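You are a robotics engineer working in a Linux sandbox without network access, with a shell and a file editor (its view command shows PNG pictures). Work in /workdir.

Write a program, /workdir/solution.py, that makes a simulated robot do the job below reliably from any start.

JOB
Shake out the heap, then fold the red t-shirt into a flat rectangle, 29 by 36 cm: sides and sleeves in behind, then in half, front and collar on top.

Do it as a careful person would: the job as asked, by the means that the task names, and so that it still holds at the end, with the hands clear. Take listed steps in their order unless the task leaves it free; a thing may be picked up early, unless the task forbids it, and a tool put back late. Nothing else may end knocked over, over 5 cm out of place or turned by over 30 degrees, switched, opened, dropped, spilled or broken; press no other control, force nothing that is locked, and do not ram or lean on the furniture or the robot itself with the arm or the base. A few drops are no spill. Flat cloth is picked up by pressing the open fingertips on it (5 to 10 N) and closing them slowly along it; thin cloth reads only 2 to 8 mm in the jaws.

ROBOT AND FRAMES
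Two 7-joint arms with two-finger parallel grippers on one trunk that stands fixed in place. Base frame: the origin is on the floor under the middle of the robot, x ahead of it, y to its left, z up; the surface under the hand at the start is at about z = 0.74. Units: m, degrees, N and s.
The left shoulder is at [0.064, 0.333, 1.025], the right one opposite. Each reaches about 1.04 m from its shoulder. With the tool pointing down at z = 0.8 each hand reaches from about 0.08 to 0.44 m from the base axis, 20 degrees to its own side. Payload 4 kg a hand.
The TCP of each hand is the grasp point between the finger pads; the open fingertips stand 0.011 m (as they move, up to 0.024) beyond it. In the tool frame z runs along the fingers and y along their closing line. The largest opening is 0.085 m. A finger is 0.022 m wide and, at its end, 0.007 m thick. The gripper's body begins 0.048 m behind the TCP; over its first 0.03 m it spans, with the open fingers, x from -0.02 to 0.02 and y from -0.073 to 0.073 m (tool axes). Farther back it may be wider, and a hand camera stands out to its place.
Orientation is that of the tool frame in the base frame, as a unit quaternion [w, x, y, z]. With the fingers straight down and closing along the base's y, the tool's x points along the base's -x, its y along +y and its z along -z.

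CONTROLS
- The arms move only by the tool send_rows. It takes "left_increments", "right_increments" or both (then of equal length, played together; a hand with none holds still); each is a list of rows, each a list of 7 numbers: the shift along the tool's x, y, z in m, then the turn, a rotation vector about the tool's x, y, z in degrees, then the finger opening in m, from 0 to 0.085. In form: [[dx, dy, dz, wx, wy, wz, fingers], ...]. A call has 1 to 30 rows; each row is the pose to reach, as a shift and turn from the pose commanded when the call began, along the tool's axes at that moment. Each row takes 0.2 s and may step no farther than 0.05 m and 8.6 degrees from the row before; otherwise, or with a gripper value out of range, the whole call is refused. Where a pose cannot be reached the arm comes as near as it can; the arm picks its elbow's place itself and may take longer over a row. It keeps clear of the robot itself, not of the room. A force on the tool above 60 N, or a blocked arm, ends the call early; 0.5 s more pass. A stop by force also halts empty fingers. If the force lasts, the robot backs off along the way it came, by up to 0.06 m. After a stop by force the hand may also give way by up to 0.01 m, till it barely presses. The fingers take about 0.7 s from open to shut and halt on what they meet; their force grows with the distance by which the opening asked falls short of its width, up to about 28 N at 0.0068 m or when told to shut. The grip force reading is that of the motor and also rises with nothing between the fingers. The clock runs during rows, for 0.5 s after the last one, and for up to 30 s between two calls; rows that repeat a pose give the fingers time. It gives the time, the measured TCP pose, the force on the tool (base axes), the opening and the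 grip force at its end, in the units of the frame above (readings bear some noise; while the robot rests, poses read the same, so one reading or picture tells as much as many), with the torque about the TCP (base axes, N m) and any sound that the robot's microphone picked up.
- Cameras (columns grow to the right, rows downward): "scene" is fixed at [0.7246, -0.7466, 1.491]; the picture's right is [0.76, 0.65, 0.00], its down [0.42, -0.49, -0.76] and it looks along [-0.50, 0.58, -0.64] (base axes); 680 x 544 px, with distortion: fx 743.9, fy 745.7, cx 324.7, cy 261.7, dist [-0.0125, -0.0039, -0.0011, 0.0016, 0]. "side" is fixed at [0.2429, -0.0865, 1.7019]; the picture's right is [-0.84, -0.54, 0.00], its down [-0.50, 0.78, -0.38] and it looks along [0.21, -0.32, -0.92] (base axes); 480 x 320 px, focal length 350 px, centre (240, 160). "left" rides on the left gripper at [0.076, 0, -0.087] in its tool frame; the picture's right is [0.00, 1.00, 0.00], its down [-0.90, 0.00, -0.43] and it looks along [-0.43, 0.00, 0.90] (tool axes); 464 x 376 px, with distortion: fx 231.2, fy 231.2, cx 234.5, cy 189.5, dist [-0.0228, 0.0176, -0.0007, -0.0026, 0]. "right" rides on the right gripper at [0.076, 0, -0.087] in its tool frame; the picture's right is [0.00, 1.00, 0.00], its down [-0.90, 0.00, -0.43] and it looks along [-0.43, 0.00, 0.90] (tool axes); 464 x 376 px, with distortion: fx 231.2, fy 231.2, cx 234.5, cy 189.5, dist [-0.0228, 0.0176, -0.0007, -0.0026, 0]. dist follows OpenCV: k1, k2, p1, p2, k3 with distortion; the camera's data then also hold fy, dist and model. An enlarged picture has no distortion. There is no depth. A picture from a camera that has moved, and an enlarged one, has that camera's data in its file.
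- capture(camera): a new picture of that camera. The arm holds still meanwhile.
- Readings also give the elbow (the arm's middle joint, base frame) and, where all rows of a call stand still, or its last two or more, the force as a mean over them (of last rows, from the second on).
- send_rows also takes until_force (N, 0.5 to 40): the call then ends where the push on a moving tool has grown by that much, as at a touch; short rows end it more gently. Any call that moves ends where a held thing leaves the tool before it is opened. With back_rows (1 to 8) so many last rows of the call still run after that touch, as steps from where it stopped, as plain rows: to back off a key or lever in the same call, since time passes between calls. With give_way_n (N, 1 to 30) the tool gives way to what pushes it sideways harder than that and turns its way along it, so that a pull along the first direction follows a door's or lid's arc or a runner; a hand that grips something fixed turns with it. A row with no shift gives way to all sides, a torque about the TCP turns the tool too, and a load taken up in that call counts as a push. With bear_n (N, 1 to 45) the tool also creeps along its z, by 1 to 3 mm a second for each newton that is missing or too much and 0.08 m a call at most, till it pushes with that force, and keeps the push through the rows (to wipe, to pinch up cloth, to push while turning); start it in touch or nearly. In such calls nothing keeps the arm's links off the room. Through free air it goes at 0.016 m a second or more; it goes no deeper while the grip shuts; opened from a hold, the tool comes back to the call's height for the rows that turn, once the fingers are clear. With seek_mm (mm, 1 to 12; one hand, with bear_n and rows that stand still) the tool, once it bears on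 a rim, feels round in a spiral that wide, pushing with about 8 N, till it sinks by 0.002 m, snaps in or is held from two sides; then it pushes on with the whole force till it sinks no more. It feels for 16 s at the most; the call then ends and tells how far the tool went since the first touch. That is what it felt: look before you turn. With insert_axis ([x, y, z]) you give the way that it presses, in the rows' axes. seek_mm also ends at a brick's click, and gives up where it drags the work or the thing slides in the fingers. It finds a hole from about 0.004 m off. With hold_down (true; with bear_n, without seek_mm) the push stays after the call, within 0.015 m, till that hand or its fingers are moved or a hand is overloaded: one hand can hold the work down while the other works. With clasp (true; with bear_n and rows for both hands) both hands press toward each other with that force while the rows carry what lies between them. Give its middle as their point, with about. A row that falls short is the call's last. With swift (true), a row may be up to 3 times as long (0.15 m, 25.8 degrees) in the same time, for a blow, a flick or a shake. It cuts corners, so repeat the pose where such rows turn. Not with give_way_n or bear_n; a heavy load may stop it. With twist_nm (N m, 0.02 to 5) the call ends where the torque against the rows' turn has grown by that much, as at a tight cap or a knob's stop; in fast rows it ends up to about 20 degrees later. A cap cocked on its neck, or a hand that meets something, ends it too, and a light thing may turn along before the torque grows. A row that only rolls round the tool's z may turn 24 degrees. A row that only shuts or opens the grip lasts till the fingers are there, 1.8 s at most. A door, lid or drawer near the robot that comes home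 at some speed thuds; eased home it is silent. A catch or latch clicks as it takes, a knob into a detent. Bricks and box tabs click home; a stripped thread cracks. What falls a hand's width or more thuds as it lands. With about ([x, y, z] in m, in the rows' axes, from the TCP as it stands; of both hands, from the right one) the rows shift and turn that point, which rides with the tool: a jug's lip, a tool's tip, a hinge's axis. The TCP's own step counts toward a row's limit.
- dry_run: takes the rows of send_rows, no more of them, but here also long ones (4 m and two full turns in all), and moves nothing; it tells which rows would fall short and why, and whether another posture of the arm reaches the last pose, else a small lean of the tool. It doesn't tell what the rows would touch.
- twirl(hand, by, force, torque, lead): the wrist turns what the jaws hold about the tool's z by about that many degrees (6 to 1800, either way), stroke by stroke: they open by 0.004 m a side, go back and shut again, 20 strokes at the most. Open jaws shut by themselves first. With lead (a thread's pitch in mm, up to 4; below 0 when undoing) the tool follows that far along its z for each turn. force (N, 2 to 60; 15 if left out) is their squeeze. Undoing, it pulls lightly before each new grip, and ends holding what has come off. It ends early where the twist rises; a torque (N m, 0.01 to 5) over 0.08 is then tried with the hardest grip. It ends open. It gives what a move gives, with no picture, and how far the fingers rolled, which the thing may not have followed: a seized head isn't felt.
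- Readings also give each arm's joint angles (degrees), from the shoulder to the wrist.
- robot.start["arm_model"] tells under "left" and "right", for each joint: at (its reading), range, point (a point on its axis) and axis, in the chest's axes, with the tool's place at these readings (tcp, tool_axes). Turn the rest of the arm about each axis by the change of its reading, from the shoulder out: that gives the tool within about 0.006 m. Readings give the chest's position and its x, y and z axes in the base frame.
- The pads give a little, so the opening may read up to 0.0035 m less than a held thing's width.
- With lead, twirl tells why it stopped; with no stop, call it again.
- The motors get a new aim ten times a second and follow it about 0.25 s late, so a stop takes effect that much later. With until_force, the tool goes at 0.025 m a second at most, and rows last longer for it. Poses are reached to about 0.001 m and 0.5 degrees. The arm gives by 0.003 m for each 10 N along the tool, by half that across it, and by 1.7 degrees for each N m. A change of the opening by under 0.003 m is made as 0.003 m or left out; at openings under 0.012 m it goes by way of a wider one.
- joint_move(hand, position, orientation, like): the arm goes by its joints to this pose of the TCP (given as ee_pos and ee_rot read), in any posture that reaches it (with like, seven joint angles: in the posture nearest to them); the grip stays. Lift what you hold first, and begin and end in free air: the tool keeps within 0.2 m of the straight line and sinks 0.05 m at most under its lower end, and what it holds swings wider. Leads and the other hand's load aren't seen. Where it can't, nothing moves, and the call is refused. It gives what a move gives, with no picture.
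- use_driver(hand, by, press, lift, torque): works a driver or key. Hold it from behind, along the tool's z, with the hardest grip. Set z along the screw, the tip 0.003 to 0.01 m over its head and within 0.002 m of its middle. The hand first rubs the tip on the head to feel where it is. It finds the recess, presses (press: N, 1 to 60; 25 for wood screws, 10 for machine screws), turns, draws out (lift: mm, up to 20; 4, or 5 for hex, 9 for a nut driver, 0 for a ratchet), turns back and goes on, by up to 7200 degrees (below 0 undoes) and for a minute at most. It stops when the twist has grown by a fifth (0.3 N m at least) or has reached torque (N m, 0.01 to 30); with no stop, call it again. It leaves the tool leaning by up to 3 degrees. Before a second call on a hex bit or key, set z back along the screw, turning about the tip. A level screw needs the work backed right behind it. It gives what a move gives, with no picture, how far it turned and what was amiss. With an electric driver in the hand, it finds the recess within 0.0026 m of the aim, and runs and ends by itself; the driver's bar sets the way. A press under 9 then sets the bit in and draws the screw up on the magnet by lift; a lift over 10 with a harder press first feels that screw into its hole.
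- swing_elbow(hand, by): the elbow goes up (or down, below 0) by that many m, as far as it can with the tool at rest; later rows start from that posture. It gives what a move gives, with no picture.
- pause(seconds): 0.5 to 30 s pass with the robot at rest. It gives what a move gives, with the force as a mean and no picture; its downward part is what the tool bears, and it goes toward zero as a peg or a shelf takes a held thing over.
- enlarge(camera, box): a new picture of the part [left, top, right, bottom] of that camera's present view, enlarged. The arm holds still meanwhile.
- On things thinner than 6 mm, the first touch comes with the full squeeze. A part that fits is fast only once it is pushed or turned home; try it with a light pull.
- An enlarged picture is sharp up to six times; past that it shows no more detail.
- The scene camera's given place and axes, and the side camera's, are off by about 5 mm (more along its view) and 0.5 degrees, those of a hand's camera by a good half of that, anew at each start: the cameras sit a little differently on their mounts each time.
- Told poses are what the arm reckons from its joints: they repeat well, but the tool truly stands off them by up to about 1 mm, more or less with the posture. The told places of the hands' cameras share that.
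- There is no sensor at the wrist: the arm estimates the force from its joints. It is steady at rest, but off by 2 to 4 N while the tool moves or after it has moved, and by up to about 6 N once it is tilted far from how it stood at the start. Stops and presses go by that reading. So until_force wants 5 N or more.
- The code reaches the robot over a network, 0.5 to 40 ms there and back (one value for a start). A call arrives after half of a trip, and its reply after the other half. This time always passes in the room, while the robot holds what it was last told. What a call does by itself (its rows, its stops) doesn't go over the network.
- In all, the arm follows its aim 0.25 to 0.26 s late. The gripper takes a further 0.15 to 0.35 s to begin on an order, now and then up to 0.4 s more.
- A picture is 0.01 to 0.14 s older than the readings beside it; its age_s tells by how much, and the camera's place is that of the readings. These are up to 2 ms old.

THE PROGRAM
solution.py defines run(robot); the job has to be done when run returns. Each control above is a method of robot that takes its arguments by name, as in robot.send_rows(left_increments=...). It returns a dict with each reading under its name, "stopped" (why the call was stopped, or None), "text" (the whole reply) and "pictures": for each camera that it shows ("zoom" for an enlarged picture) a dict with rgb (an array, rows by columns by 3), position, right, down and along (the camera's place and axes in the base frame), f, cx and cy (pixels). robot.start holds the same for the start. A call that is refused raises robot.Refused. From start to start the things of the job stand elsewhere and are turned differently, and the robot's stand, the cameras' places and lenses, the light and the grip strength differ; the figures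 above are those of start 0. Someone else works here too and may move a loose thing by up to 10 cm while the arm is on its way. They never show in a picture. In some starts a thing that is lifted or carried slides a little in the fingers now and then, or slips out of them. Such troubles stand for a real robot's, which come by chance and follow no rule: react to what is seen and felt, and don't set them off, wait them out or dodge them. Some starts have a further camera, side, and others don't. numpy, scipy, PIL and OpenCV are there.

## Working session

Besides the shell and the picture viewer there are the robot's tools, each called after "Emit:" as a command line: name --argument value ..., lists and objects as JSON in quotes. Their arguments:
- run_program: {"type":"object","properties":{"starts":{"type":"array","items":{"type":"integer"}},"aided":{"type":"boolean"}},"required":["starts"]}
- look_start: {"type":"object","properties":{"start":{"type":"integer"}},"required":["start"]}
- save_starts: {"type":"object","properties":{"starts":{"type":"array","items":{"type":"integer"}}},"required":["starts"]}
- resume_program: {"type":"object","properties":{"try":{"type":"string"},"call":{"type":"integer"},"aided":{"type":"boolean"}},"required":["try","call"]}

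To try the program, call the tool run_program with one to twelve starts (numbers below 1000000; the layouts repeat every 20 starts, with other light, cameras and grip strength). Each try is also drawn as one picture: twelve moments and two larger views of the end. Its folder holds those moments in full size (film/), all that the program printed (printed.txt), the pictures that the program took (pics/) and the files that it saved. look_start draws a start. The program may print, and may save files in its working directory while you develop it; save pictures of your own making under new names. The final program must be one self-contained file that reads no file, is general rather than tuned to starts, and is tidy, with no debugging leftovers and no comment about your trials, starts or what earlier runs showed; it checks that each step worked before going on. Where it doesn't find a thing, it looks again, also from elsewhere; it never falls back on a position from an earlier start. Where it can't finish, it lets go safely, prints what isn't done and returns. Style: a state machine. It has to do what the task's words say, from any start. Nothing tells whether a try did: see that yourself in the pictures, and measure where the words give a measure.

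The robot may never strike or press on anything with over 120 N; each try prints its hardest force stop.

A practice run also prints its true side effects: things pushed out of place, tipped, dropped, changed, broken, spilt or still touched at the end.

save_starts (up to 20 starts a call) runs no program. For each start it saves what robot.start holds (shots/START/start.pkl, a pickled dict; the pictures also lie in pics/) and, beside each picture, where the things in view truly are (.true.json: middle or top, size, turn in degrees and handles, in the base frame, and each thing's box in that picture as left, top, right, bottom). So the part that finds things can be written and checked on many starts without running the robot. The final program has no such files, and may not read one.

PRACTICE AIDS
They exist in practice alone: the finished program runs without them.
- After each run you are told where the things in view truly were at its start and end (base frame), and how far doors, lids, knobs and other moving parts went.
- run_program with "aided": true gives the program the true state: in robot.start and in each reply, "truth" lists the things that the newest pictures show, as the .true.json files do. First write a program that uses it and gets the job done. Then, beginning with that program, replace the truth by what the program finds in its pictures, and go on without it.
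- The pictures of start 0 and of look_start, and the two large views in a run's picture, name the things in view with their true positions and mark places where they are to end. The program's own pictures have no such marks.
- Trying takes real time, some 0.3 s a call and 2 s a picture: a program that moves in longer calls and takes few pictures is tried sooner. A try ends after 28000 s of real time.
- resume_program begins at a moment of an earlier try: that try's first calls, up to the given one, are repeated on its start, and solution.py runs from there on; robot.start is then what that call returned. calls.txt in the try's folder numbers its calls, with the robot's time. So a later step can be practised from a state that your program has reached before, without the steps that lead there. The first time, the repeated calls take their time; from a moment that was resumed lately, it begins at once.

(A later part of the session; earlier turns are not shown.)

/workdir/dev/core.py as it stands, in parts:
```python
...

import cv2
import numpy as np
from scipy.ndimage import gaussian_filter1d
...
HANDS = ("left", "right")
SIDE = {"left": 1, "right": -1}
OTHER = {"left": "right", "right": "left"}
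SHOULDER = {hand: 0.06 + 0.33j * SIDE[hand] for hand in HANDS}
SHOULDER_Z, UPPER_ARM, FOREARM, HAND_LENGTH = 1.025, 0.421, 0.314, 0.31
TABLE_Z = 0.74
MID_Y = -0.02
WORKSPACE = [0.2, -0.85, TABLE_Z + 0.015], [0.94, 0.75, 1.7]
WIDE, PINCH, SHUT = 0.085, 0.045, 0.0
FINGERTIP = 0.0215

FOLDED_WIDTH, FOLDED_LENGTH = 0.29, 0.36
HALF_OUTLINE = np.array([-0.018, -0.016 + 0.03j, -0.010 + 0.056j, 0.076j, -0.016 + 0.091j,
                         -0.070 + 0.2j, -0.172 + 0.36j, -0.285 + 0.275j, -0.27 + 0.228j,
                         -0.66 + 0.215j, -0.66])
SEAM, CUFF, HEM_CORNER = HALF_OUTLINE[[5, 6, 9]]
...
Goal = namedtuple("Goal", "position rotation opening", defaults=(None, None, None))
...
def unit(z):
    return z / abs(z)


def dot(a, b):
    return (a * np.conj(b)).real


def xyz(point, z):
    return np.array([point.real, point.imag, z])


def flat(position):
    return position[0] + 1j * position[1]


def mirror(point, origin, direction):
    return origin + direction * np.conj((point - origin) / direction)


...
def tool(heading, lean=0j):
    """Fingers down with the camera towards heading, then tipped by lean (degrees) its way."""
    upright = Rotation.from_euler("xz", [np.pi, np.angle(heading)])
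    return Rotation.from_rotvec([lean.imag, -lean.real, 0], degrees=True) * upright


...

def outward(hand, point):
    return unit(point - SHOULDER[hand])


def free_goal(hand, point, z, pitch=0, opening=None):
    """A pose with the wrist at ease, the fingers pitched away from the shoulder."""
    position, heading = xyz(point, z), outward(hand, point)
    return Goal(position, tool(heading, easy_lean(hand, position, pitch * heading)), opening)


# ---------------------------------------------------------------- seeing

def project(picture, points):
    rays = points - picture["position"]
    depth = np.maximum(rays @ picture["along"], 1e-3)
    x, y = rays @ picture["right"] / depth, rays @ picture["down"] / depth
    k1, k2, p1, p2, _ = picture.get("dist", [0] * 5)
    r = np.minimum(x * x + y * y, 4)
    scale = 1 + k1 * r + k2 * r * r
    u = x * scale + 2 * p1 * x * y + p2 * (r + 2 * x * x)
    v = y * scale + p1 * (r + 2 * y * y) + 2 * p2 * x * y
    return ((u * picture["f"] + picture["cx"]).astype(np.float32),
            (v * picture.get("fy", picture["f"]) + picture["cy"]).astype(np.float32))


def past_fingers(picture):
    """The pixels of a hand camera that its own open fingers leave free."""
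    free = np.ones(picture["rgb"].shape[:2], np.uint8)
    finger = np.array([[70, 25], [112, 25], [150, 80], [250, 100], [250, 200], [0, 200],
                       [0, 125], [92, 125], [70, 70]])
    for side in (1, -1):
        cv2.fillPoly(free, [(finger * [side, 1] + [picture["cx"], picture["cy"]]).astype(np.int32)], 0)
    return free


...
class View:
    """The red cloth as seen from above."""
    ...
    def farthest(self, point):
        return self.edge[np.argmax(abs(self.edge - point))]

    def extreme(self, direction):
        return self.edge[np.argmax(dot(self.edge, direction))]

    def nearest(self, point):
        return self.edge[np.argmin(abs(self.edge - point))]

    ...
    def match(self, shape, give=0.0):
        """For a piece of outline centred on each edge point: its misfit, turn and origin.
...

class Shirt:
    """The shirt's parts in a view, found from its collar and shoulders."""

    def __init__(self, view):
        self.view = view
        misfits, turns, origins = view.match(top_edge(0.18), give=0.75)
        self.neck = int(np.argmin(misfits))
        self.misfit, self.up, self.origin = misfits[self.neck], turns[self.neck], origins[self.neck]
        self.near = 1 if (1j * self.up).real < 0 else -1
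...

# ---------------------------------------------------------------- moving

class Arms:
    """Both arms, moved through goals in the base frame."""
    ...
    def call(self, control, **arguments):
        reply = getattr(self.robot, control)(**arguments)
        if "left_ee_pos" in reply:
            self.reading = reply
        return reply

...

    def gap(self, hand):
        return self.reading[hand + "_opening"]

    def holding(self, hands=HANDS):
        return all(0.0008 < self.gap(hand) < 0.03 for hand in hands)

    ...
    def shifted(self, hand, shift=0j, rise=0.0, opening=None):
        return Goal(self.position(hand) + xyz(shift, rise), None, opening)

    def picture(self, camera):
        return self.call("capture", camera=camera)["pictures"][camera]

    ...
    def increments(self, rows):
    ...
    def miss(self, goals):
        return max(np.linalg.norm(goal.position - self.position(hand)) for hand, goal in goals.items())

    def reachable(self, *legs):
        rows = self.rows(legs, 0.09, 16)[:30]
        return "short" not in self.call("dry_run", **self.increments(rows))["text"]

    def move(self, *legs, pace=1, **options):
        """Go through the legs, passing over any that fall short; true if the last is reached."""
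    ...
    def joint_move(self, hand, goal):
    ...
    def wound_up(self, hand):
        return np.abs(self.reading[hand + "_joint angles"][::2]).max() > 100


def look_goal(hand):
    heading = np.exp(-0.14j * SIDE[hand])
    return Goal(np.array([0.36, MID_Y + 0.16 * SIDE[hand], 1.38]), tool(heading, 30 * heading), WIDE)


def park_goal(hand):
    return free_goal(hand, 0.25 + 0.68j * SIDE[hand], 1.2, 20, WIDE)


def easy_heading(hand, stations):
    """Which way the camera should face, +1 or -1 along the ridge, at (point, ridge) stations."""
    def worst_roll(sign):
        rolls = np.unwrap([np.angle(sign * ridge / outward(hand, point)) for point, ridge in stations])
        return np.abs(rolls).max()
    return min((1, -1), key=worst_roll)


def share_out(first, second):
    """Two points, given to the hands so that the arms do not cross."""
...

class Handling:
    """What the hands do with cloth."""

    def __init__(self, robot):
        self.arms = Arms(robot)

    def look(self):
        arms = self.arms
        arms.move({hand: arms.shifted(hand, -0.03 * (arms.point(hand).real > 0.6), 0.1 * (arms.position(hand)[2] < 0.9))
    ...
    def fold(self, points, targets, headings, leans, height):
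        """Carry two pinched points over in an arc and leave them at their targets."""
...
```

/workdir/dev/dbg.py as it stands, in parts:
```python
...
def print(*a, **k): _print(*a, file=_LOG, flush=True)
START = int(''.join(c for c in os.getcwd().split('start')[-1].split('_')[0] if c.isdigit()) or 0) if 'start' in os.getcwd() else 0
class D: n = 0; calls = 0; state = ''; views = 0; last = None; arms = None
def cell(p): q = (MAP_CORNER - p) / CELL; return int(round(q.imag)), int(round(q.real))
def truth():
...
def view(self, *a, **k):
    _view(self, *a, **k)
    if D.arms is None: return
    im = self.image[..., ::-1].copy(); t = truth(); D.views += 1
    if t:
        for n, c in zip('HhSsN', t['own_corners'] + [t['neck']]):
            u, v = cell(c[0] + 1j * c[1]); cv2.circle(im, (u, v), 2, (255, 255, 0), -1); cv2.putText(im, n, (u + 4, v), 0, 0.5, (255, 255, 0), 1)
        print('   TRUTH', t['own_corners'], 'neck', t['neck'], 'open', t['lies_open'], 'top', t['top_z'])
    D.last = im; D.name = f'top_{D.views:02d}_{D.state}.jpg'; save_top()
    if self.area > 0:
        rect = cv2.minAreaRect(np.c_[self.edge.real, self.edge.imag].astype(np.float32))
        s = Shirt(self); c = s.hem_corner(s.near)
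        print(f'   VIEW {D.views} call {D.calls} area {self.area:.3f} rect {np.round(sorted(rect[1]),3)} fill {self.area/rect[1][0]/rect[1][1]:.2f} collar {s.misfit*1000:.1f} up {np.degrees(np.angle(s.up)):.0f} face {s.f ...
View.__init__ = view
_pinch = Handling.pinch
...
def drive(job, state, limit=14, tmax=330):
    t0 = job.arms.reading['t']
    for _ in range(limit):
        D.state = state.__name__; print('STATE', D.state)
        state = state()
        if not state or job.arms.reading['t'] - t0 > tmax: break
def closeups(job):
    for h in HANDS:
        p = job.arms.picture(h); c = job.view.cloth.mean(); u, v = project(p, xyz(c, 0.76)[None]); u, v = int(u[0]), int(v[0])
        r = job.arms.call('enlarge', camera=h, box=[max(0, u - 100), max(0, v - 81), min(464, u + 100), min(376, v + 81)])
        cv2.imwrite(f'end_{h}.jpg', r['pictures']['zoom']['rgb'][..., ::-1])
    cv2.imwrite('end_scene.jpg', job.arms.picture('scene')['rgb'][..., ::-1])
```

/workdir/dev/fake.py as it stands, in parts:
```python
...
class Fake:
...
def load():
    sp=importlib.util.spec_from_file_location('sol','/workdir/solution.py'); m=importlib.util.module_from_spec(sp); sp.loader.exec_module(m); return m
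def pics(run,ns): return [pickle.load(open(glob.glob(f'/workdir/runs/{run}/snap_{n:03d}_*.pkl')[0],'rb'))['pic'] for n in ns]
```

```bash
cd /workdir; python3 - <<'E'
s=open('dev/core.py').read()

# ---- geometry: wrist model with the shelf and the mast
a=s.index('LEANS = '); b=s.index('def free_goal')
s=s[:a]+'''def outward(hand, point):
    return unit(point - SHOULDER[hand])


def easy_lean(hand, position, wanted=0j, level=None):
    """The lean nearest to the wanted one that suits the arm and keeps the wrist off shelf and mast.

    A lean along the direction level is avoided as far as can be.
    """
    tilt, way = np.radians(abs(LEANS)), np.angle(LEANS)
    fingers = np.c_[np.sin(tilt) * np.cos(way), np.sin(tilt) * np.sin(way), -np.cos(tilt)]
    wrist = position - HAND_LENGTH * fingers
    arm = wrist - xyz(SHOULDER[hand], SHOULDER_Z)
    reach = np.linalg.norm(arm, axis=1)
    arm /= reach[:, None]
    sag = xyz(outward(hand, flat(position)), -1)
    sag = sag - (arm @ sag)[:, None] * arm
    sag /= np.linalg.norm(sag, axis=1)[:, None]
    inner = np.arccos(np.clip((FOREARM**2 + reach**2 - UPPER_ARM**2) / (2 * FOREARM * reach), -1, 1))
    bend = np.cos(inner) * (arm * fingers).sum(1) + np.sin(inner) * (sag * fingers).sum(1)
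    strains = (reach - 0.71, 0.29 - reach, (np.cos(np.radians(102)) - bend) / 5,
               np.minimum(wrist[:, 0] - SHELF_X, wrist[:, 2] - SHELF_Z), MAST_GAP - abs(flat(wrist.T)))
    cost = abs(LEANS - wanted) ** 2 + 1e6 * np.maximum(strains, 0).sum(0)
    if level is not None:
        cost += 8 * dot(LEANS, level) ** 2
    return LEANS[np.argmin(cost)]


def easy_goal(hand, point, z, heading, lean=0j, opening=None):
    position = xyz(point, z)
    return Goal(position, tool(heading, easy_lean(hand, position, lean)), opening)


'''+s[b:]
s=s.replace('''    position, heading = xyz(point, z), outward(hand, point)
    return Goal(position, tool(heading, easy_lean(hand, position, pitch * heading)), opening)''','''    heading = outward(hand, point)
    return easy_goal(hand, point, z, heading, pitch * heading, opening)''')
s=s.replace('''MID_Y = -0.02
''','''MID_Y = -0.02
SHELF_X, SHELF_Z, MAST_GAP = 0.6, 1.18, 0.22
''')
s=s.replace('''FINGERTIP = 0.0215
''','''FINGERTIP = 0.0215
LEANS = (np.arange(-96, 97, 3)[:, None] + 1j * np.arange(-96, 97, 3)).ravel()
TIME_LIMIT = 1900
''')

# ---- seeing
a=s.index('class Shirt:'); b=s.index('# ---------------------------------------------------------------- moving')
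s=s[:a].rstrip()+'''

    def is_square(self, corner):
        """Whether the outline makes a clean right angle at this edge point."""
        index, steps = np.argmin(abs(self.edge - corner)), np.arange(10, 36)
        before, after = (self.edge[(index + way * steps) % len(self.edge)].mean() - corner for way in (-1, 1))
        return 72 < np.degrees(np.angle(before / after)) < 106


class Shirt:
    """The shirt's parts in a view, found from its collar and shoulders.

    If it is known which way the collar should point, it is sought only that way.
    """

    def __init__(self, view, expected=None):
        self.view = view
        misfits, turns, origins = view.match(top_edge(0.18), give=0.75)
        if expected:
            misfits[dot(turns, expected) < 0.85] = np.inf
        self.neck = int(np.argmin(misfits))
        self.misfit, self.up, self.origin = misfits[self.neck], turns[self.neck], origins[self.neck]
        self.found = self.misfit < (0.0045 if expected else 0.0036)
        self.near = 1 if (1j * self.up).real < 0 else -1
        self.face_up = np.sum(abs(view.print - self.place(-0.17)) < 0.15) > 60

    def place(self, point, side=1):
        return self.origin + self.up * (point.real + 1j * side * point.imag)

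    def own(self, point):
        return (point - self.origin) / self.up

    def shoulder(self, across, side):
        """The point of the top edge that lies so far from the shirt's middle line."""
        edge = self.view.edge[(self.neck + side * np.arange(80)) % len(self.view.edge)]
        return edge[np.argmin(abs(side * self.own(edge).imag - across))]

    def hem_corner(self):
        """The near corner of the hem, or None unless it lies out flat."""
        edge, side = self.view.edge, self.near
        corner = edge[np.argmax(dot(edge, self.up * (-1 + 1j * side)))]
        length = abs(corner - self.shoulder(SEAM.imag, side))
        across = side * self.own(corner).imag
        if abs(self.up.imag) > 0.9 and 0.54 < length < 0.66 and across > 0.1 and self.view.is_square(corner):
            return corner
        return None


class Strip:
    """A shirt whose far side is folded in, measured from that fold."""

    def __init__(self, view, up):
        self.view = view
        middle = view.cloth.mean()
        far = view.edge[(view.edge.real > middle.real) & (abs(view.edge.imag - middle.imag) < 0.22)]
        slope, offset = np.polyfit(far.imag, far.real, 1)
        self.waviness = np.std(far.real - slope * far.imag)
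        self.origin = offset + (slope + 1j) * middle.imag
        self.up, self.across = unit(slope + 1j) * np.sign(up.imag), unit(-1 + 1j * slope)
        self.edge = self.own(view.edge)
        self.top, self.length = self.edge.real.max(), np.ptp(self.edge.real)

    def own(self, point):
        return dot(point - self.origin, self.up) + 1j * dot(point - self.origin, self.across)

    def place(self, point):
        return self.origin + point.real * self.up + point.imag * self.across

    def width(self, below_top):
        return self.edge.imag[abs(self.top - below_top - self.edge.real) < 0.015].max()

    def top_edge(self, across):
        return self.edge.real[abs(self.edge.imag - across) < 0.01].max() + 1j * across


'''+s[b:]

a=s.index('class Handling:')
s=s[:a]+'''def halfway_goal(hand, position):
    """A low place between the position and the look pose, in front of the shelf."""
    return xyz((flat(position) + flat(look_goal(hand).position)) / 2, max(position[2], TABLE_Z + 0.17))


class Handling:
    """What the hands do with cloth."""

    def __init__(self, robot):
        self.arms = Arms(robot)

    def look(self, z=TABLE_Z + 0.008, shift=0j):
        """Bring the empty hands up over the table; the view that their cameras give."""
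        arms = self.arms
        goals = {hand: look_goal(hand, shift) for hand in HANDS}
        back = {hand: Goal(halfway_goal(hand, arms.position(hand))) for hand in HANDS}
        if not arms.move(back, goals, pace=2):
            for hand in HANDS:
                if arms.point(hand).real > SHELF_X:
                    arms.move({hand: Goal(halfway_goal(hand, arms.position(hand)))})
        for hand in HANDS:
            if arms.wound_up(hand) or arms.miss({hand: goals[hand]}) > 0.03:
                arms.joint_move(hand, goals[hand])
        return View([arms.picture(hand) for hand in HANDS], z)

    def pinch(self, points, headings, leans=None):
        """Press the open fingertips on the cloth and close them: a ridge along the heading."""
        arms, via, above, down = self.arms, {}, {}, {}
        far = any(point.real > SHELF_X for point in points.values())
        for hand, point in points.items():
            lean = easy_lean(hand, xyz(point, TABLE_Z + 0.05), leans[hand] if leans else 0j, 1j * headings[hand])
            rotation = tool(headings[hand], lean)
            position = xyz(point, TABLE_Z + 0.009) - rotation.apply([0, 0, FINGERTIP])
            via[hand] = Goal(halfway_goal(hand, position), rotation, PINCH)
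            above[hand] = Goal(position + [0, 0, 0.06 if far else 0.12], rotation, PINCH)
            down[hand] = Goal(position)
        for hand in HANDS:
            if hand not in points and not arms.holding([hand]):
                via[hand] = above[hand] = park_goal(hand)
        if not arms.move(*[via] * far, above, {**down, "rows": 3}, pace=2):
            return False
        arms.move({**{hand: Goal() for hand in points}, "rows": 3},
                  {hand: Goal(opening=SHUT) for hand in points}, bear_n=7)
        if any(arms.gap(hand) > 0.014 for hand in points):
            arms.move({hand: Goal(opening=SHUT) for hand in points})
        return arms.holding(points)

    def pinch_tip(self, hand, view, tip):
        inward = view.inward(tip)
        heading = inward * easy_heading(hand, [(tip, inward)])
        return self.pinch({hand: tip + 0.02 * inward}, {hand: heading})

    def pinch_pair(self, first, second):
        """Pinch two points with the ridges in line."""
        points = share_out(first, second)
        ridge = unit(points["left"] - points["right"])
        return self.pinch(points, {hand: ridge * easy_heading(hand, [(points[hand], ridge), (0.5 + 0.28j * SIDE[hand], 1j)])
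                                   for hand in HANDS})

    def release(self, hands=HANDS, wipe=0j):
        """Let go, stroke the pinched edge flat along wipe and lift the fingers off."""
        arms = self.arms
        arms.move({hand: Goal(opening=0.035) for hand in hands})
        legs = [{hand: easy_goal(hand, arms.point(hand) + part * wipe, arms.position(hand)[2] + rise,
                                 arms.heading(hand), arms.lean(hand)) for hand in hands}
                for part, rise in ((1, 0), (1.2, 0.06))]
        arms.move({**legs[0], "rows": 2}, legs[1])

    def shake(self, hands):
        arms, high, low = self.arms, {}, {}
        for hand in hands:
            position, rotation = arms.position(hand), arms.rotation(hand)
            fingers = rotation.apply([0, 0, 1])
            axis = np.cross(fingers, [0, 0, -1])
            flick = Rotation.from_rotvec(20 * axis / np.linalg.norm(axis), degrees=True)
            high[hand] = Goal(position, rotation)
            low[hand] = Goal(position + HAND_LENGTH * (flick.apply(fingers) - fingers), flick * rotation)
        arms.move(*[low, high] * 3, pace=3)
        return arms.holding(hands)

    def shake_and_trail(self, hand):
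        """Hang the shirt from one hand, shake it and trail it along the table; the view of it."""
        arms, side, other = self.arms, SIDE[hand], OTHER[hand]
        start, end = (-0.40, 0.43) if hand == "left" else (0.28, -0.60)
        lifted = arms.move({hand: free_goal(hand, 0.47 + 1j * (arms.point(hand).imag / 2 - 0.05 * side), 1.2, 20),
                            other: park_goal(other)},
                           {hand: free_goal(hand, 0.45 - 0.16j * side, 1.64, 90)}, pace=2)
        if not (lifted and arms.holding([hand]) and self.shake([hand])):
            return None
        watch = 0.33 + 1j * (start + 0.15 * side)
        heading = np.sqrt(outward(other, watch))
        arrived = arms.move({hand: free_goal(hand, 0.47 + 1j * start, 1.53, 90)},
                            {hand: free_goal(hand, 0.47 + 1j * (start + 0.3 * side), 1.33, 55)},
                            {hand: free_goal(hand, 0.47 + 1j * end, TABLE_Z + 0.06),
                             other: Goal(xyz(watch, 1.3), tool(heading, 30 * heading))}, pace=2)
        return View([arms.picture(other)]) if arrived and arms.holding([hand]) else None

    def shake_and_lay(self, drop, far, taut=None, middle=MID_Y):
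        """Lift the shirt with both hands, shake it and lay it down away from the robot.

        It hangs down by drop and its held edge ends at x = far. With taut, the hands first pull
        it tight, going no farther apart than that.
        """
        arms = self.arms
        line = arms.point("left") - arms.point("right")
        headings = {hand: 1j if dot(arms.heading(hand), line) > 0 else -1j for hand in HANDS}
        span, top = arms.span() - 0.02 * bool(taut), TABLE_Z + drop + 0.12

        def both(x, z, pitch):
            return {hand: easy_goal(hand, x + 1j * (middle + SIDE[hand] * span / 2), z, headings[hand], pitch)
                    for hand in HANDS}

        lifted = arms.move({hand: arms.shifted(hand, rise=0.05) for hand in HANDS},
                           both(0.5, 1.0, 10), both(0.47, top, 65), pace=2)
        if not (lifted and arms.holding()):
            return False
        if taut:
            arms.move({hand: arms.shifted(hand, 0.5j * SIDE[hand] * max(0.02, taut - span)) for hand in HANDS},
                      until_force=6)
            span = arms.span() - 0.015
            arms.move(both(0.47, top, 65), pace=2)
        if not (arms.holding() and self.shake(HANDS)):
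            return False
        arrived = arms.move(both(0.25, top - 0.06, 60), both(0.25, TABLE_Z + drop, 55),
                            both((0.25 + far) / 2, TABLE_Z + drop * 0.54, 25), both(far, TABLE_Z + 0.04, 0), pace=2)
        if not (arrived and arms.holding()):
            return False
        self.release()
        return True

    def carry_over(self, targets, height, wipe):
        """Carry what both hands pinch over in an arc and leave it at the targets."""
        arms, legs = self.arms, []
        for angle in np.linspace(0, np.pi, 9)[1:]:
            leg, part = {}, (1 - np.cos(angle)) / 2
            for hand in HANDS:
                way = targets[hand] - arms.point(hand)
                z = TABLE_Z + 0.026 + part * height + 0.36 * abs(way) * np.sin(angle)
                leg[hand] = easy_goal(hand, arms.point(hand) + part * way, z, arms.heading(hand), arms.lean(hand))
            legs.append(leg)
        if not (arms.move(*legs) and arms.holding()):
            return False
        self.release(wipe=wipe)
        return True

    def put_down(self):
        """Lay whatever is held on the table and let go."""
        arms = self.arms
        hands = [hand for hand in HANDS if arms.holding([hand])]
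        if hands and max(arms.position(hand)[2] for hand in hands) > TABLE_Z + 0.12:
            width = min(arms.span(), 0.5) / 2 * (len(hands) - 1)
            goals = {hand: park_goal(hand) for hand in HANDS}
            goals.update({hand: free_goal(hand, 0.58 + 1j * SIDE[hand] * width, TABLE_Z + 0.08) for hand in hands})
            arms.move(goals, pace=2)
        self.release()


# ---------------------------------------------------------------- the job

class Job:
    """The state machine: each state acts, checks and returns the next state."""

    def __init__(self, robot):
        self.hands = Handling(robot)
        self.arms = self.hands.arms
        self.view = self.shirt = None
        self.holder = None
        self.up = None
        self.heaps = self.passes = self.surveys = self.misses = 0
        self.undone = "the shirt is not shaken out or folded"

    def late(self):
        return self.arms.reading["t"] > TIME_LIMIT

    def begin(self):
        for hand in HANDS:
            self.arms.joint_move(hand, look_goal(hand))
        return self.survey

    def survey(self):
        """Look at the shirt and choose the step that brings it nearer to lying flat, front up."""
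        self.view = self.hands.look()
        self.surveys += 1
        if self.view.area < 0.01:
            return self.search
        if self.late():
            return None
        expected, self.up = self.up, None
        if self.view.area < 0.15 or self.surveys > 7:
            return self.pick_up
        shirt = self.shirt = Shirt(self.view, expected)
        if not shirt.found:
            return self.pick_up
        if shirt.hem_corner() is None:
            return self.lay_by_shoulders
        if shirt.face_up and self.view.area > 0.28:
            return self.fold_first_side
        return self.turn_over

    def search(self):
        for shift in (-0.35j, 0.25j, 0.12, -0.1):
            self.view = self.hands.look(shift=shift)
            if self.view.area >= 0.01:
                return None if self.late() else self.pick_up
        self.undone = "the shirt is nowhere to be seen"
        return None

    def retry(self, state):
        """After a pinch that caught nothing: let go and try again, or start afresh."""
        self.hands.put_down()
        self.misses += 1
        return state if self.misses % 3 else self.start_afresh

    def recover(self):
        """After a carry that went wrong: go on from the hand that still holds, if only one does."""
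        self.up, self.passes = None, 0
        holders = [hand for hand in HANDS if self.arms.holding([hand])]
        if len(holders) == 1 and not self.late() and holders[0] != self.holder:
            self.holder = holders[0]
            return self.shake_out
        self.hands.put_down()
        return self.survey

    def start_afresh(self):
        self.surveys = np.inf
        return self.survey

    def pick_up(self):
        """Pinch a tip of the shirt: the nearest one if it is laid out, else one after another."""
        self.heaps += 1
        self.passes = 0
        laid_out = self.view.area > 0.1 and self.heaps % 4
        tip = self.view.extreme(-1 if laid_out else np.exp(2.4j * self.heaps))
        if not 0.24 < tip.real < 0.8:
            tip = self.view.nearest(0.5 + 0.3j * (-1) ** self.heaps + 1j * self.view.cloth.mean().imag)
        self.holder = "left" if tip.imag > -0.2 else "right"
        return self.shake_out if self.hands.pinch_tip(self.holder, self.view, tip) else self.retry(self.start_afresh)

    def shake_out(self):
        """Shake the shirt from one hand and pass on to its far end, until two opposite tips are held."""
        holder, other = self.holder, OTHER[self.holder]
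        view = self.hands.shake_and_trail(holder)
        if view is None or view.area < 0.02:
            return self.recover
        if not self.hands.pinch_tip(other, view, view.farthest(self.arms.point(holder))):
            return self.retry(self.start_afresh)
        self.passes += 1
        if self.arms.span() > 0.68 or self.passes == 4:
            return self.lay_by_tips
        self.hands.release([holder])
        self.holder = other
        return self.shake_out

    def lay_by_tips(self):
        """Lay the shirt doubled between two opposite tips, which brings its shoulders to light."""
        self.holder, self.surveys = None, 0
        return self.survey if self.hands.shake_and_lay(0.48, 0.72, taut=0.85) else self.recover

    def lay_by_shoulders(self):
        """Hang the shirt by its shoulders and lay it down, which opens the hem."""
        shirt = self.shirt
        if not self.hands.pinch_pair(*(shirt.shoulder(0.19, side) - 0.022 * shirt.up for side in (1, -1))):
            return self.retry(self.survey)
        if not self.hands.shake_and_lay(0.58, 0.82, middle=self.OFFSET):
            return self.recover
        self.seam = self.arms.point("right")
        return self.lay_by_side

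    OFFSET = 0.1

    def lay_by_side(self):
        """Hang the shirt by its right edge and lay it down across the table, which opens a sleeve."""
        view = self.view = self.hands.look()
        if view.area < 0.18:
            return self.survey
        corner, seam = view.extreme(-1 - 1j), view.nearest(self.seam + 0.02)
        if not (view.is_square(corner) and 0.52 < abs(seam - corner) < 0.68):
            return self.survey
        return self.hold_and_lay(seam, corner, -1j)

    def turn_over(self):
        shirt = self.shirt
        return self.hold_and_lay(shirt.shoulder(SEAM.imag, shirt.near), shirt.hem_corner(), shirt.up)

    def hold_and_lay(self, seam, corner, up):
        if not self.hands.pinch_pair(seam + 0.022 * unit(corner - seam), corner + 0.025 * self.view.inward(corner)):
            return self.retry(self.survey)
        self.up = 1j * np.sign(up.imag)
        return self.survey if self.hands.shake_and_lay(0.58, 0.82, taut=0.68) else self.recover

    def fold_first_side(self):
        """Turn the shirt face down by its fold line, so that this side falls in behind."""
        shirt, side = self.shirt, self.shirt.near
        top = shirt.shoulder(FOLDED_WIDTH / 2, side)
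        hem = self.view.nearest(shirt.hem_corner() - 1j * side * shirt.up * (HEM_CORNER.imag - FOLDED_WIDTH / 2))
        along = unit(hem - top)
        self.up = 1j * np.sign(shirt.up.imag)
        if not self.hands.pinch_pair(top + 0.022 * along, hem - 0.018 * along):
            return self.retry(self.survey)
        return self.fold_second_side if self.hands.shake_and_lay(0.51, 0.745, taut=0.68) else self.recover

    def fold_second_side(self):
        """Fold the near side and its sleeve over onto the back."""
        view = self.view = self.hands.look()
        if view.area < 0.23:
            return self.survey
        strip = Strip(view, self.up)
        corner, cuff = view.extreme(strip.across - strip.up), view.extreme(strip.across + 0.3 * strip.up)
        if not (strip.waviness < 0.008 and 0.62 < strip.length < 0.71 and view.is_square(corner)
                and abs(strip.own(corner).imag - 0.36) < 0.04 and strip.own(cuff).imag > 0.45):
            return self.survey
        points = share_out(cuff + 0.025 * view.inward(cuff), corner + 0.025 * view.inward(corner))
        line = strip.place(1j * FOLDED_WIDTH)
        targets = {hand: mirror(point, line, strip.up) - 0.025 * strip.across for hand, point in points.items()}
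        headings = {hand: strip.up * easy_heading(hand, [(points[hand], strip.up), (targets[hand], strip.up)])
                    for hand in HANDS}
        if not self.hands.pinch(points, headings):
            return self.retry(self.fold_second_side)
        return self.fold_in_half if self.hands.carry_over(targets, 0.016, -0.04 * strip.across) else self.recover

    def fold_in_half(self):
        """Carry the shoulders over onto the hem, which brings front and collar on top."""
        view = self.view = self.hands.look(TABLE_Z + 0.012)
        if view.area < 0.15:
            return self.start_afresh
        strip = Strip(view, self.up)
        widths = np.array([strip.width(part * strip.length) for part in np.linspace(0.15, 0.95, 9)])
        if abs(widths - FOLDED_WIDTH).max() > 0.03 or not 0.62 < strip.length < 0.71:
            return self.start_afresh
        far, near = (strip.place(strip.top_edge(widths[0] / 2 + side * self.GRIP) - 0.022) for side in (-1, 1))
        far_hand = "left" if strip.up.imag > 0 else "right"
        points = {far_hand: far, OTHER[far_hand]: near}
        line = strip.place(strip.top - (FOLDED_LENGTH - 0.01) + 0j)
        targets = {hand: mirror(point, line, strip.across) + self.SHORT * strip.up for hand, point in points.items()}
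        heading = unit(far - near)
        if not self.hands.pinch(points, dict.fromkeys(HANDS, heading), {far_hand: 0j, OTHER[far_hand]: 18 * heading}):
            return self.retry(self.fold_in_half)
        return self.inspect if self.hands.carry_over(targets, 0.025, -self.WIPE * strip.up) else self.recover

    GRIP, SHORT, WIPE = 0.12, 0.03, 0.06

    def inspect(self):
        self.view = self.hands.look(TABLE_Z + 0.02)
        return None


def run(robot):
    job = Job(robot)
    state = job.begin
    while state:
        state = state()
'''
s=s.replace('''def look_goal(hand):
    heading = np.exp(-0.14j * SIDE[hand])
    return Goal(np.array([0.36, MID_Y + 0.16 * SIDE[hand], 1.38]), tool(heading, 30 * heading), WIDE)''','''def look_goal(hand, shift=0j):
    heading = np.exp(-0.14j * SIDE[hand])
    return Goal(xyz(0.36 + 1j * (MID_Y + 0.16 * SIDE[hand]) + shift, 1.38), tool(heading, 30 * heading), WIDE)''')
s=s.replace('''    def gap(self, hand):''','''    def lean(self, hand):
        fingers = self.rotation(hand).apply([0, 0, 1])
        return np.degrees(np.arccos(np.clip(-fingers[2], -1, 1))) * np.exp(1j * np.angle(flat(fingers)))

    def heading(self, hand):
        return flat((tool(1, 0j) * tool(1, self.lean(hand)).inv() * self.rotation(hand)).apply([1, 0, 0]))

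    def gap(self, hand):''')
s=s.replace("import cv2\nimport numpy","import cv2\nimport numpy")
open('dev/core.py','w').write(s)

d=open('dev/dbg.py').read()
a=d.index("        s = Shirt(self); c = s.hem_corner"); b=d.index("View.__init__ = view")
d=d[:a]+'''        s = Shirt(self, D.job.up if D.job else None)
        print(f'   VIEW {D.views} call {D.calls} area {self.area:.3f} rect {np.round(sorted(rect[1]),3)} fill {self.area/rect[1][0]/rect[1][1]:.2f} collar {s.misfit*1000:.1f} up {np.degrees(np.angle(s.up)):.0f} face {s.face_up} hem {s.hem_corner() is not None}')
'''+d[b:]
d=d.replace("arms = None\n","arms = None; job = None\n")
d=d.replace("    t0 = job.arms.reading['t']\n","    t0 = job.arms.reading['t']; D.job = job\n")
d=d.replace("def closeups(job):\n","def closeups(job):\n    if job.arms.miss({h: look_goal(h) for h in HANDS}) > 0.05: return\n")
d+='''_strip = Strip.__init__
def strip(self, *a):
    _strip(self, *a)
    print(f'   STRIP wav {self.waviness*1000:.1f} len {self.length:.3f} widths', np.array([self.width(p * self.length) for p in np.linspace(0.15, 0.95, 9)]))
Strip.__init__ = strip
'''
open('dev/dbg.py','w').write(d)
E
cat > dev/x2.py <<'E'
def run(robot):
    job = Job(robot); D.job = job; arms = job.arms
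    for h in HANDS: arms.joint_move(h, look_goal(h))
    class Dry(Exception): pass
    real = Arms.move
    def dry(self, *legs, **o):
        rows = self.rows(legs, 0.09, 16)[:30]
        print('   dry', len(rows), [l[:200] for l in self.call('dry_run', **self.increments(rows))['text'].split('\n')][:3]); raise Dry
    for y0 in (-0.04, -0.09, -0.14, -0.19):
        print('side hold', y0)
        Arms.move = dry
        try: job.hands.pinch_pair(0.80 + 1j * y0, 0.27 + 1j * (y0 - 0.01))
        except Dry: pass
        Arms.move = real
    print('shoulders S')
    Arms.move = dry
    try: job.hands.pinch_pair(0.80 - 0.28j, 0.42 - 0.3j)
    except Dry: pass
    try: job.hands.pinch_pair(0.80 + 0.28j, 0.42 + 0.3j)
    except Dry: pass
    Arms.move = real
    Arms.holding = lambda self, hands=HANDS: True
    Handling.release = lambda self, *a, **k: None
    global TABLE_Z
    for mid in (0.15, 0.10, 0.05):
        print('lay', mid)
        arms.move({h: easy_goal(h, 0.5 + 1j * (0.0 + 0.19 * SIDE[h]), 1.0, 1j * (-SIDE[h])) for h in HANDS}, pace=2)
        m = Arms.move
        def high(self, *legs, **o):
            if legs[-1]['left'].position is not None and legs[-1]['left'].position[2] < 0.8:
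                m(self, *legs[:-1], **o); print('   dry', arms.reachable(legs[-1])); return True
            return m(self, *legs, **o)
        Arms.move = high
        job.hands.shake_and_lay(0.58, 0.82, middle=mid)
        Arms.move = m
E
cat dev/core.py dev/dbg.py dev/x2.py > solution.py
python3 - <<'E'
import sys; sys.path.insert(0,'dev'); import fake, numpy as np
m=fake.load()
r=fake.Fake([]); A=m.Arms(r)
for hd,ln in ((1j,30+20j),(-1+0j,65+0j),(np.exp(.5j),0j)):
    r.st['left_ee_rot']=np.roll(m.tool(hd,ln).as_quat(),1).tolist(); A.reading=r.st; print(A.heading('left'),A.lean('left'))
for h,p in (('right',[.25,-.09,1.40]),('right',[.47,-.09,1.44]),('left',[.25,.29,1.40]),('right',[.25,-.09,1.32])): print(h,p,m.easy_lean(h,np.array(p),60))
m.run(r)
E
```

```text
(-1.1555579666323415e-32+1.0000000000000002j) (29.999999999999982+19.999999999999986j)
(-1+4.444607434174873e-17j) (65+8.78311353859734e-15j)
(0.8775825618903729+0.4794255386042031j) 0j
right [0.25, -0.09, 1.4] (57+30j)
right [0.47, -0.09, 1.44] (60+0j)
left [0.25, 0.29, 1.4] (60+0j)
right [0.25, -0.09, 1.32] (57+30j)
#1 run/j0 0.0s r0 t0.0 |l [0.36 0.14 1.38] F[0,0,0] o85.3 q[0,-5,-25,55,12,104,-22]
#2 run/j0 0.0s r0 t0.0 |r [ 0.36 -0.18  1.38] F[0,0,0] o85.3 q[0,-5,-25,55,12,104,-22]
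side hold -0.04
   dry 12 ['every row is in reach']
side hold -0.09
   dry 12 ['every row is in reach']
side hold -0.14
   dry 12 ['every row is in reach']
side hold -0.19
   dry 14 ['every row is in reach']
shoulders S
   dry 14 ['every row is in reach']
   dry 14 ['every row is in reach']
lay 0.15
#9 run/s6 1.7s r0 t1.7 |l [0.5  0.19 1.  ] F[0,0,0] o85.0 q[0,-5,-25,55,12,104,-22] |r [ 0.5  -0.19  1.  ] F[0,0,0] o85.0 q[0,-5,-25,55,12,104,-22]
#10 high/s8 2.1s r0 t3.8 |l [0.47 0.34 1.44] F[0,0,0] o85.0 q[0,-5,-25,55,12,104,-22] |r [ 0.47 -0.04  1.44] F[0,0,0] o85.0 q[0,-5,-25,55,12,104,-22]
#11 high/s6 1.7s r0 t5.5 |l [0.47 0.34 1.44] F[0,0,0] o85.0 q[0,-5,-25,55,12,104,-22] |r [ 0.47 -0.04  1.44] F[0,0,0] o85.0 q[0,-5,-25,55,12,104,-22]
#12 high/s9 2.3s r0 t7.8 |l [0.535 0.34  1.053] F[0,0,0] o85.0 q[0,-5,-25,55,12,104,-22] |r [ 0.535 -0.04   1.053] F[0,0,0] o85.0 q[0,-5,-25,55,12,104,-22]
   dry True
lay 0.1
#14 run/s2 0.9s r0 t8.7 |l [0.5  0.19 1.  ] F[0,0,0] o85.0 q[0,-5,-25,55,12,104,-22] |r [ 0.5  -0.19  1.  ] F[0,0,0] o85.0 q[0,-5,-25,55,12,104,-22]
#15 high/s8 2.1s r0 t10.8 |l [0.47 0.29 1.44] F[0,0,0] o85.0 q[0,-5,-25,55,12,104,-22] |r [ 0.47 -0.09  1.44] F[0,0,0] o85.0 q[0,-5,-25,55,12,104,-22]
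#16 high/s6 1.7s r0 t12.5 |l [0.47 0.29 1.44] F[0,0,0] o85.0 q[0,-5,-25,55,12,104,-22] |r [ 0.47 -0.09  1.44] F[0,0,0] o85.0 q[0,-5,-25,55,12,104,-22]
#17 high/s9 2.3s r0 t14.8 |l [0.535 0.29  1.053] F[0,0,0] o85.0 q[0,-5,-25,55,12,104,-22] |r [ 0.535 -0.09   1.053] F[0,0,0] o85.0 q[0,-5,-25,55,12,104,-22]
   dry True
lay 0.05
#19 run/s2 0.9s r0 t15.7 |l [0.5  0.19 1.  ] F[0,0,0] o85.0 q[0,-5,-25,55,12,104,-22] |r [ 0.5  -0.19  1.  ] F[0,0,0] o85.0 q[0,-5,-25,55,12,104,-22]
#20 high/s7 1.9s r0 t17.6 |l [0.47 0.24 1.44] F[0,0,0] o85.0 q[0,-5,-25,55,12,104,-22] |r [ 0.47 -0.14  1.44] F[0,0,0] o85.0 q[0,-5,-25,55,12,104,-22]
#21 high/s6 1.7s r0 t19.3 |l [0.47 0.24 1.44] F[0,0,0] o85.0 q[0,-5,-25,55,12,104,-22] |r [ 0.47 -0.14  1.44] F[0,0,0] o85.0 q[0,-5,-25,55,12,104,-22]
#22 high/s9 2.3s r0 t21.6 |l [0.535 0.24  1.053] F[0,0,0] o85.0 q[0,-5,-25,55,12,104,-22] |r [ 0.535 -0.14   1.053] F[0,0,0] o85.0 q[0,-5,-25,55,12,104,-22]
   dry True
```

Emit:
run_program --starts '[2]' --aided true

```text
start 2: the program ran to its end; ended at 50 s after 23 calls; force stops 0; side effects: none; picture: runs/009_start2/film.png
truly, at the start (base frame, m): red work t-shirt middle [0.445, -0.15, 0.782], its own corners (two of the hem, then the upper outer ends) [[0.333, -0.159, 0.743], [0.462, -0.127, 0.741], [0.352, -0.274, 0.741], [0.373, -0.088, 0.741]], the middle of its top edge [0.57, -0.181, 0.743], 13% lying open
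truly, at the end (base frame, m): red work t-shirt middle [0.445, -0.15, 0.782], its own corners (two of the hem, then the upper outer ends) [[0.333, -0.159, 0.743], [0.462, -0.127, 0.741], [0.352, -0.274, 0.741], [0.373, -0.088, 0.741]], the middle of its top edge [0.57, -0.181, 0.743], 13% lying open
```

```bash
cd /workdir; cut -c1-330 $(ls -d runs/* | tail -1)/log.txt
```

```text
#1 run/j0 9.3s r8 t9.3 |l [0.36 0.14 1.38] F[3,2,-1] o85.2 q[17,-2,-29,51,18,105,-30]
#2 run/j0 6.8s r6 t16.1 |r [ 0.36 -0.18  1.38] F[2,0,1] o85.2 q[6,-6,-26,54,9,103,-20]
side hold -0.04
   dry 12 ['every row is in reach']
side hold -0.09
   dry 12 ['every row is in reach']
side hold -0.14
   dry 12 ['every row is in reach']
side hold -0.19
   dry 14 ['every row is in reach']
shoulders S
   dry 14 ['every row is in reach']
   dry 14 ['every row is in reach']
lay 0.15
#9 run/s6 2.5s r2 t18.6 |l [0.5   0.188 1.   ] F[1,1,3] o85.2 q[2,25,-24,85,10,72,63] |r [ 0.501 -0.19   1.001] F[2,2,2] o85.2 q[2,25,-23,85,10,72,64]
#10 high/s8 2.1s r1 t20.7 |l [0.468 0.34  1.44 ] F[2,2,0] o85.2 q[-23,-21,-7,82,-19,55,105] |r [ 0.47  -0.038  1.44 ] F[3,-1,0] o85.2 q[40,6,-25,52,48,84,38]
#11 high/s6 2.9s r2 t23.6 |l [0.468 0.34  1.44 ] F[3,1,0] o85.2 q[-29,-22,-10,83,-24,55,109] |r [ 0.471 -0.038  1.44 ] F[1,-1,2] o85.2 q[40,7,-25,52,49,85,38]
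#12 high/s10 3.6s r2 t27.2 |l [0.537 0.339 1.053] F[1,1,0] o85.2 q[-29,10,-32,101,8,46,84] |r [ 0.536 -0.036  1.054] F[2,0,0] o85.2 q[43,21,4,84,16,57,45]
   dry True
lay 0.1
#14 run/s2 1.9s r1 t29.1 |l [0.499 0.19  1.   ] F[2,1,-2] o85.2 q[-4,26,-33,86,15,72,59] |r [ 0.5   -0.191  0.999] F[0,0,1] o85.2 q[20,23,4,86,-2,71,74]
#15 high/s8 2.9s r2 t32.0 |l [0.472 0.292 1.44 ] F[3,2,1] o85.2 q[-25,-22,-17,82,-14,53,96] |r [ 0.47  -0.09   1.439] F[1,1,1] o85.2 q[53,1,-6,61,49,82,40]
#16 high/s6 3.3s r2 t35.3 |l [0.472 0.291 1.44 ] F[4,1,1] o85.2 q[-35,-23,-20,82,-23,55,103] |r [ 0.47  -0.089  1.44 ] F[2,0,0] o85.2 q[53,1,-6,61,49,82,40]
#17 high/s9 3.7s r3 t39.0 |l [0.534 0.291 1.054] F[2,2,1] o85.2 q[-35,12,-50,101,19,48,68] |r [ 0.536 -0.091  1.053] F[1,0,1] o85.2 q[54,18,28,91,4,52,58]
   dry True
lay 0.05
#19 run/s2 1.8s r1 t40.8 |l [0.5   0.192 0.999] F[2,2,-3] o85.2 q[-11,30,-46,85,22,74,53] |r [ 0.5   -0.189  1.001] F[1,1,1] o85.2 q[34,24,24,86,-10,72,81]
#20 high/s7 3.1s r2 t43.9 |l [0.471 0.241 1.439] F[4,2,1] o85.2 q[-32,-23,-28,80,-13,54,91] |r [ 0.469 -0.14   1.44 ] F[2,0,2] o85.2 q[67,-9,8,75,55,74,36]
#21 high/s6 2.7s r1 t46.6 |l [0.471 0.241 1.44 ] F[2,3,2] o85.2 q[-29,-22,-27,79,-9,54,88] |r [ 0.469 -0.141  1.439] F[2,1,1] o85.2 q[69,-9,9,75,56,74,36]
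#22 high/s9 3.8s r2 t50.4 |l [0.538 0.24  1.054] F[2,3,-2] o85.2 q[-26,14,-50,100,26,50,56] |r [ 0.536 -0.139  1.055] F[1,0,2] o85.2 q[59,15,40,96,-1,50,68]
   dry True
```

```bash
cd /workdir; for d in runs/005_* runs/008_*; do echo $d $(stat -c %y $d/solution.py | cut -c12-19) $(ls -tr $d/snap_* | head -1 | xargs stat -c %y | cut -c12-19) $(stat -c %y $d/log.txt | cut -c12-19) $(tail -1 $d/calls.txt); done
cat > dev/x1.py <<'E'
def run(robot):
    job = Job(robot); Job.WIPE = (0.06, 0.09, 0.04)[START % 3]
    drive(job, job.begin, 30, 300); closeups(job)
E
cat dev/core.py dev/dbg.py dev/x1.py > solution.py
python3 - <<'E' | cut -c1-150 | grep -v "^#"
import sys; sys.path.insert(0,'dev'); import fake, numpy as np, os
os.makedirs('/tmp/f',exist_ok=True); os.chdir('/tmp/f')
m=fake.load()
P=fake.pics('008_start1',[1,2,3,4,10,11])+fake.pics('006_start2',[20,21])+fake.pics('008_start1',[12,13,14,15,16,17,16,17])
m.run(fake.Fake(P))
E
```

```text
runs/005_start0 19:29:20 19:29:36 20:07:53 59 139.7 s enlarge
runs/005_start1 19:29:28 19:29:49 20:08:53 59 150.2 s enlarge
runs/005_start10 19:30:53 19:31:12 20:11:12 59 140.7 s enlarge
runs/005_start11 19:31:01 19:31:21 20:08:56 59 147.5 s enlarge
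runs/005_start15 19:31:03 19:31:25 19:59:33 60 123.3 s enlarge
runs/005_start19 19:31:03 19:31:25 20:08:56 59 140.5 s enlarge
runs/005_start2 19:29:21 19:29:40 20:04:51 59 133.7 s enlarge
runs/005_start3 19:29:28 19:29:53 20:07:29 59 141.5 s enlarge
runs/005_start4 19:29:18 19:29:35 20:10:02 59 143.9 s enlarge
runs/005_start5 19:31:00 19:31:21 20:10:23 59 151.4 s enlarge
runs/005_start6 19:30:49 19:31:09 20:09:35 59 152.1 s enlarge
runs/005_start7 19:29:19 19:29:38 20:10:48 59 147.6 s enlarge
runs/008_start0 21:03:43 21:03:56 21:49:14 111 288.9 s capture
runs/008_start1 21:03:46 21:04:00 21:44:22 103 274.0 s capture
runs/008_start2 21:03:43 21:03:55 21:39:49 105 264.0 s capture
runs/008_start3 21:03:46 21:03:58 21:47:32 108 287.0 s capture
runs/008_start4 21:03:39 21:03:50 21:49:58 115 312.9 s capture
runs/008_start5 21:03:45 21:03:57 21:47:41 99 264.4 s capture
STATE begin
STATE survey
   VIEW 1 call 5 area 0.040 rect [0.224 0.231] fill 0.78 collar 5.9 up -57 face False hem False
STATE pick_up
STATE shake_out
   VIEW 2 call 11 area 0.080 rect [0.201 0.542] fill 0.74 collar 3.5 up -171 face False hem False
STATE shake_out
   VIEW 3 call 19 area 0.097 rect [0.182 0.742] fill 0.72 collar 2.9 up 15 face False hem False
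STATE lay_by_tips
STATE survey
   VIEW 4 call 31 area 0.190 rect [0.392 0.772] fill 0.63 collar 1.5 up -139 face False hem False
STATE lay_by_shoulders
STATE lay_by_side
   VIEW 5 call 41 area 0.229 rect [0.421 0.61 ] fill 0.89 collar 4.5 up -110 face False hem False
STATE survey
   VIEW 6 call 44 area 0.299 rect [0.51  0.675] fill 0.87 collar 2.3 up -85 face True hem True
STATE fold_first_side
STATE fold_second_side
   VIEW 7 call 56 area 0.261 rect [0.492 0.669] fill 0.79 collar 4.1 up -110 face False hem False
   STRIP wav 1.2 len 0.669 widths [0.424 0.487 0.467 0.417 0.389 0.389 0.389 0.39  0.382]
STATE fold_in_half
   VIEW 8 call 64 area 0.183 rect [0.288 0.662] fill 0.96 collar 5.3 up -92 face False hem False
   STRIP wav 1.4 len 0.663 widths [0.282 0.28  0.279 0.282 0.286 0.286 0.285 0.283 0.284]
STATE inspect
   VIEW 9 call 72 area 0.180 rect [0.285 0.657] fill 0.96 collar 5.5 up -91 face False hem True
```

```bash
cd /workdir; python3 - <<'E'
s=open('dev/core.py').read()
s=s.replace("-0.66 + 0.215j, -0.66])","-0.66 + 0.223j, -0.66])")
s=s.replace("top = shirt.shoulder(FOLDED_WIDTH / 2, side)","top = shirt.shoulder(FOLDED_WIDTH / 2 - 0.005, side)")
s=s.replace("abs(strip.own(corner).imag - 0.36) < 0.04","abs(strip.own(corner).imag - 0.37) < 0.04")
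open('dev/core.py','w').write(s)
E
cat dev/core.py dev/dbg.py dev/x1.py > solution.py
```

```text
(no output)
```

Emit:
run_program --starts '[6,7,8,9,10,11]' --aided true

```text
start 6: the program ran to its end; ended at 312 s after 116 calls; force stops 0; side effects: none; picture: runs/010_start6/film.png
truly, at the start (base frame, m): red work t-shirt middle [0.445, -0.15, 0.782], its own corners (two of the hem, then the upper outer ends) [[0.333, -0.159, 0.743], [0.462, -0.127, 0.741], [0.352, -0.273, 0.741], [0.373, -0.088, 0.741]], the middle of its top edge [0.571, -0.181, 0.743], 13% lying open
truly, at the end (base frame, m): red work t-shirt middle [0.604, 0.012, 0.746], its own corners (two of the hem, then the upper outer ends) [[0.423, -0.046, 0.748], [0.738, -0.395, 0.742], [0.351, -0.164, 0.742], [0.709, 0.364, 0.763]], the middle of its top edge [0.453, 0.196, 0.742], 56% lying open

start 7: the program ran to its end; ended at 318 s after 125 calls; force stops 0; side effects: none; picture: runs/010_start7/film.png
truly, at the start (base frame, m): red work t-shirt middle [0.445, -0.15, 0.782], its own corners (two of the hem, then the upper outer ends) [[0.333, -0.159, 0.743], [0.462, -0.127, 0.741], [0.352, -0.273, 0.741], [0.373, -0.088, 0.741]], the middle of its top edge [0.571, -0.181, 0.743], 13% lying open
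truly, at the end (base frame, m): red work t-shirt middle [0.628, -0.066, 0.749], its own corners (two of the hem, then the upper outer ends) [[0.487, 0.098, 0.744], [0.712, 0.336, 0.742], [0.464, 0.013, 0.742], [0.608, -0.374, 0.765]], the middle of its top edge [0.576, -0.3, 0.742], 47% lying open

start 8: the program ran to its end; ended at 316 s after 114 calls; force stops 0; side effects: work shirt is still touched; picture: runs/010_start8/film.png
truly, at the start (base frame, m): red work t-shirt middle [0.445, -0.15, 0.782], its own corners (two of the hem, then the upper outer ends) [[0.333, -0.159, 0.743], [0.462, -0.127, 0.741], [0.352, -0.273, 0.741], [0.373, -0.088, 0.741]], the middle of its top edge [0.571, -0.181, 0.743], 13% lying open
truly, at the end (base frame, m): red work t-shirt middle [0.502, 0.057, 0.754], its own corners (two of the hem, then the upper outer ends) [[0.459, -0.037, 0.748], [0.564, -0.282, 0.752], [0.515, -0.217, 0.745], [0.456, 0.422, 0.778]], the middle of its top edge [0.527, 0.104, 0.746], 34% lying open

start 9: the program ran to its end; ended at 317 s after 111 calls; force stops 0; side effects: work shirt is still touched; picture: runs/010_start9/film.png
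truly, at the start (base frame, m): red work t-shirt middle [0.445, -0.15, 0.782], its own corners (two of the hem, then the upper outer ends) [[0.333, -0.159, 0.743], [0.462, -0.127, 0.741], [0.352, -0.273, 0.741], [0.373, -0.088, 0.741]], the middle of its top edge [0.571, -0.181, 0.743], 13% lying open
truly, at the end (base frame, m): red work t-shirt middle [0.489, -0.245, 0.758], its own corners (two of the hem, then the upper outer ends) [[0.435, -0.109, 0.755], [0.455, 0.133, 0.755], [0.486, -0.03, 0.741], [0.457, -0.585, 0.78]], the middle of its top edge [0.527, -0.337, 0.742], 36% lying open

start 10: the program ran to its end; ended at 310 s after 116 calls; force stops 0; side effects: none; picture: runs/010_start10/film.png
truly, at the start (base frame, m): red work t-shirt middle [0.465, -0.189, 0.782], its own corners (two of the hem, then the upper outer ends) [[0.577, -0.18, 0.743], [0.448, -0.212, 0.741], [0.558, -0.066, 0.741], [0.537, -0.252, 0.741]], the middle of its top edge [0.34, -0.158, 0.743], 13% lying open
truly, at the end (base frame, m): red work t-shirt middle [0.637, -0.093, 0.751], its own corners (two of the hem, then the upper outer ends) [[0.519, 0.124, 0.747], [0.714, 0.314, 0.743], [0.488, -0.094, 0.741], [0.539, -0.364, 0.743]], the middle of its top edge [0.699, -0.307, 0.747], 52% lying open

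start 11: the program ran to its end; ended at 301 s after 108 calls; force stops 0; side effects: none; picture: runs/010_start11/film.png
truly, at the start (base frame, m): red work t-shirt middle [0.465, -0.189, 0.782], its own corners (two of the hem, then the upper outer ends) [[0.577, -0.18, 0.743], [0.448, -0.212, 0.741], [0.558, -0.066, 0.741], [0.537, -0.252, 0.741]], the middle of its top edge [0.34, -0.158, 0.743], 13% lying open
truly, at the end (base frame, m): red work t-shirt middle [0.626, 0.023, 0.745], its own corners (two of the hem, then the upper outer ends) [[0.854, -0.289, 0.742], [0.397, -0.325, 0.754], [0.292, 0.199, 0.753], [0.749, 0.197, 0.741]], the middle of its top edge [0.647, 0.183, 0.746], 82% lying open
```

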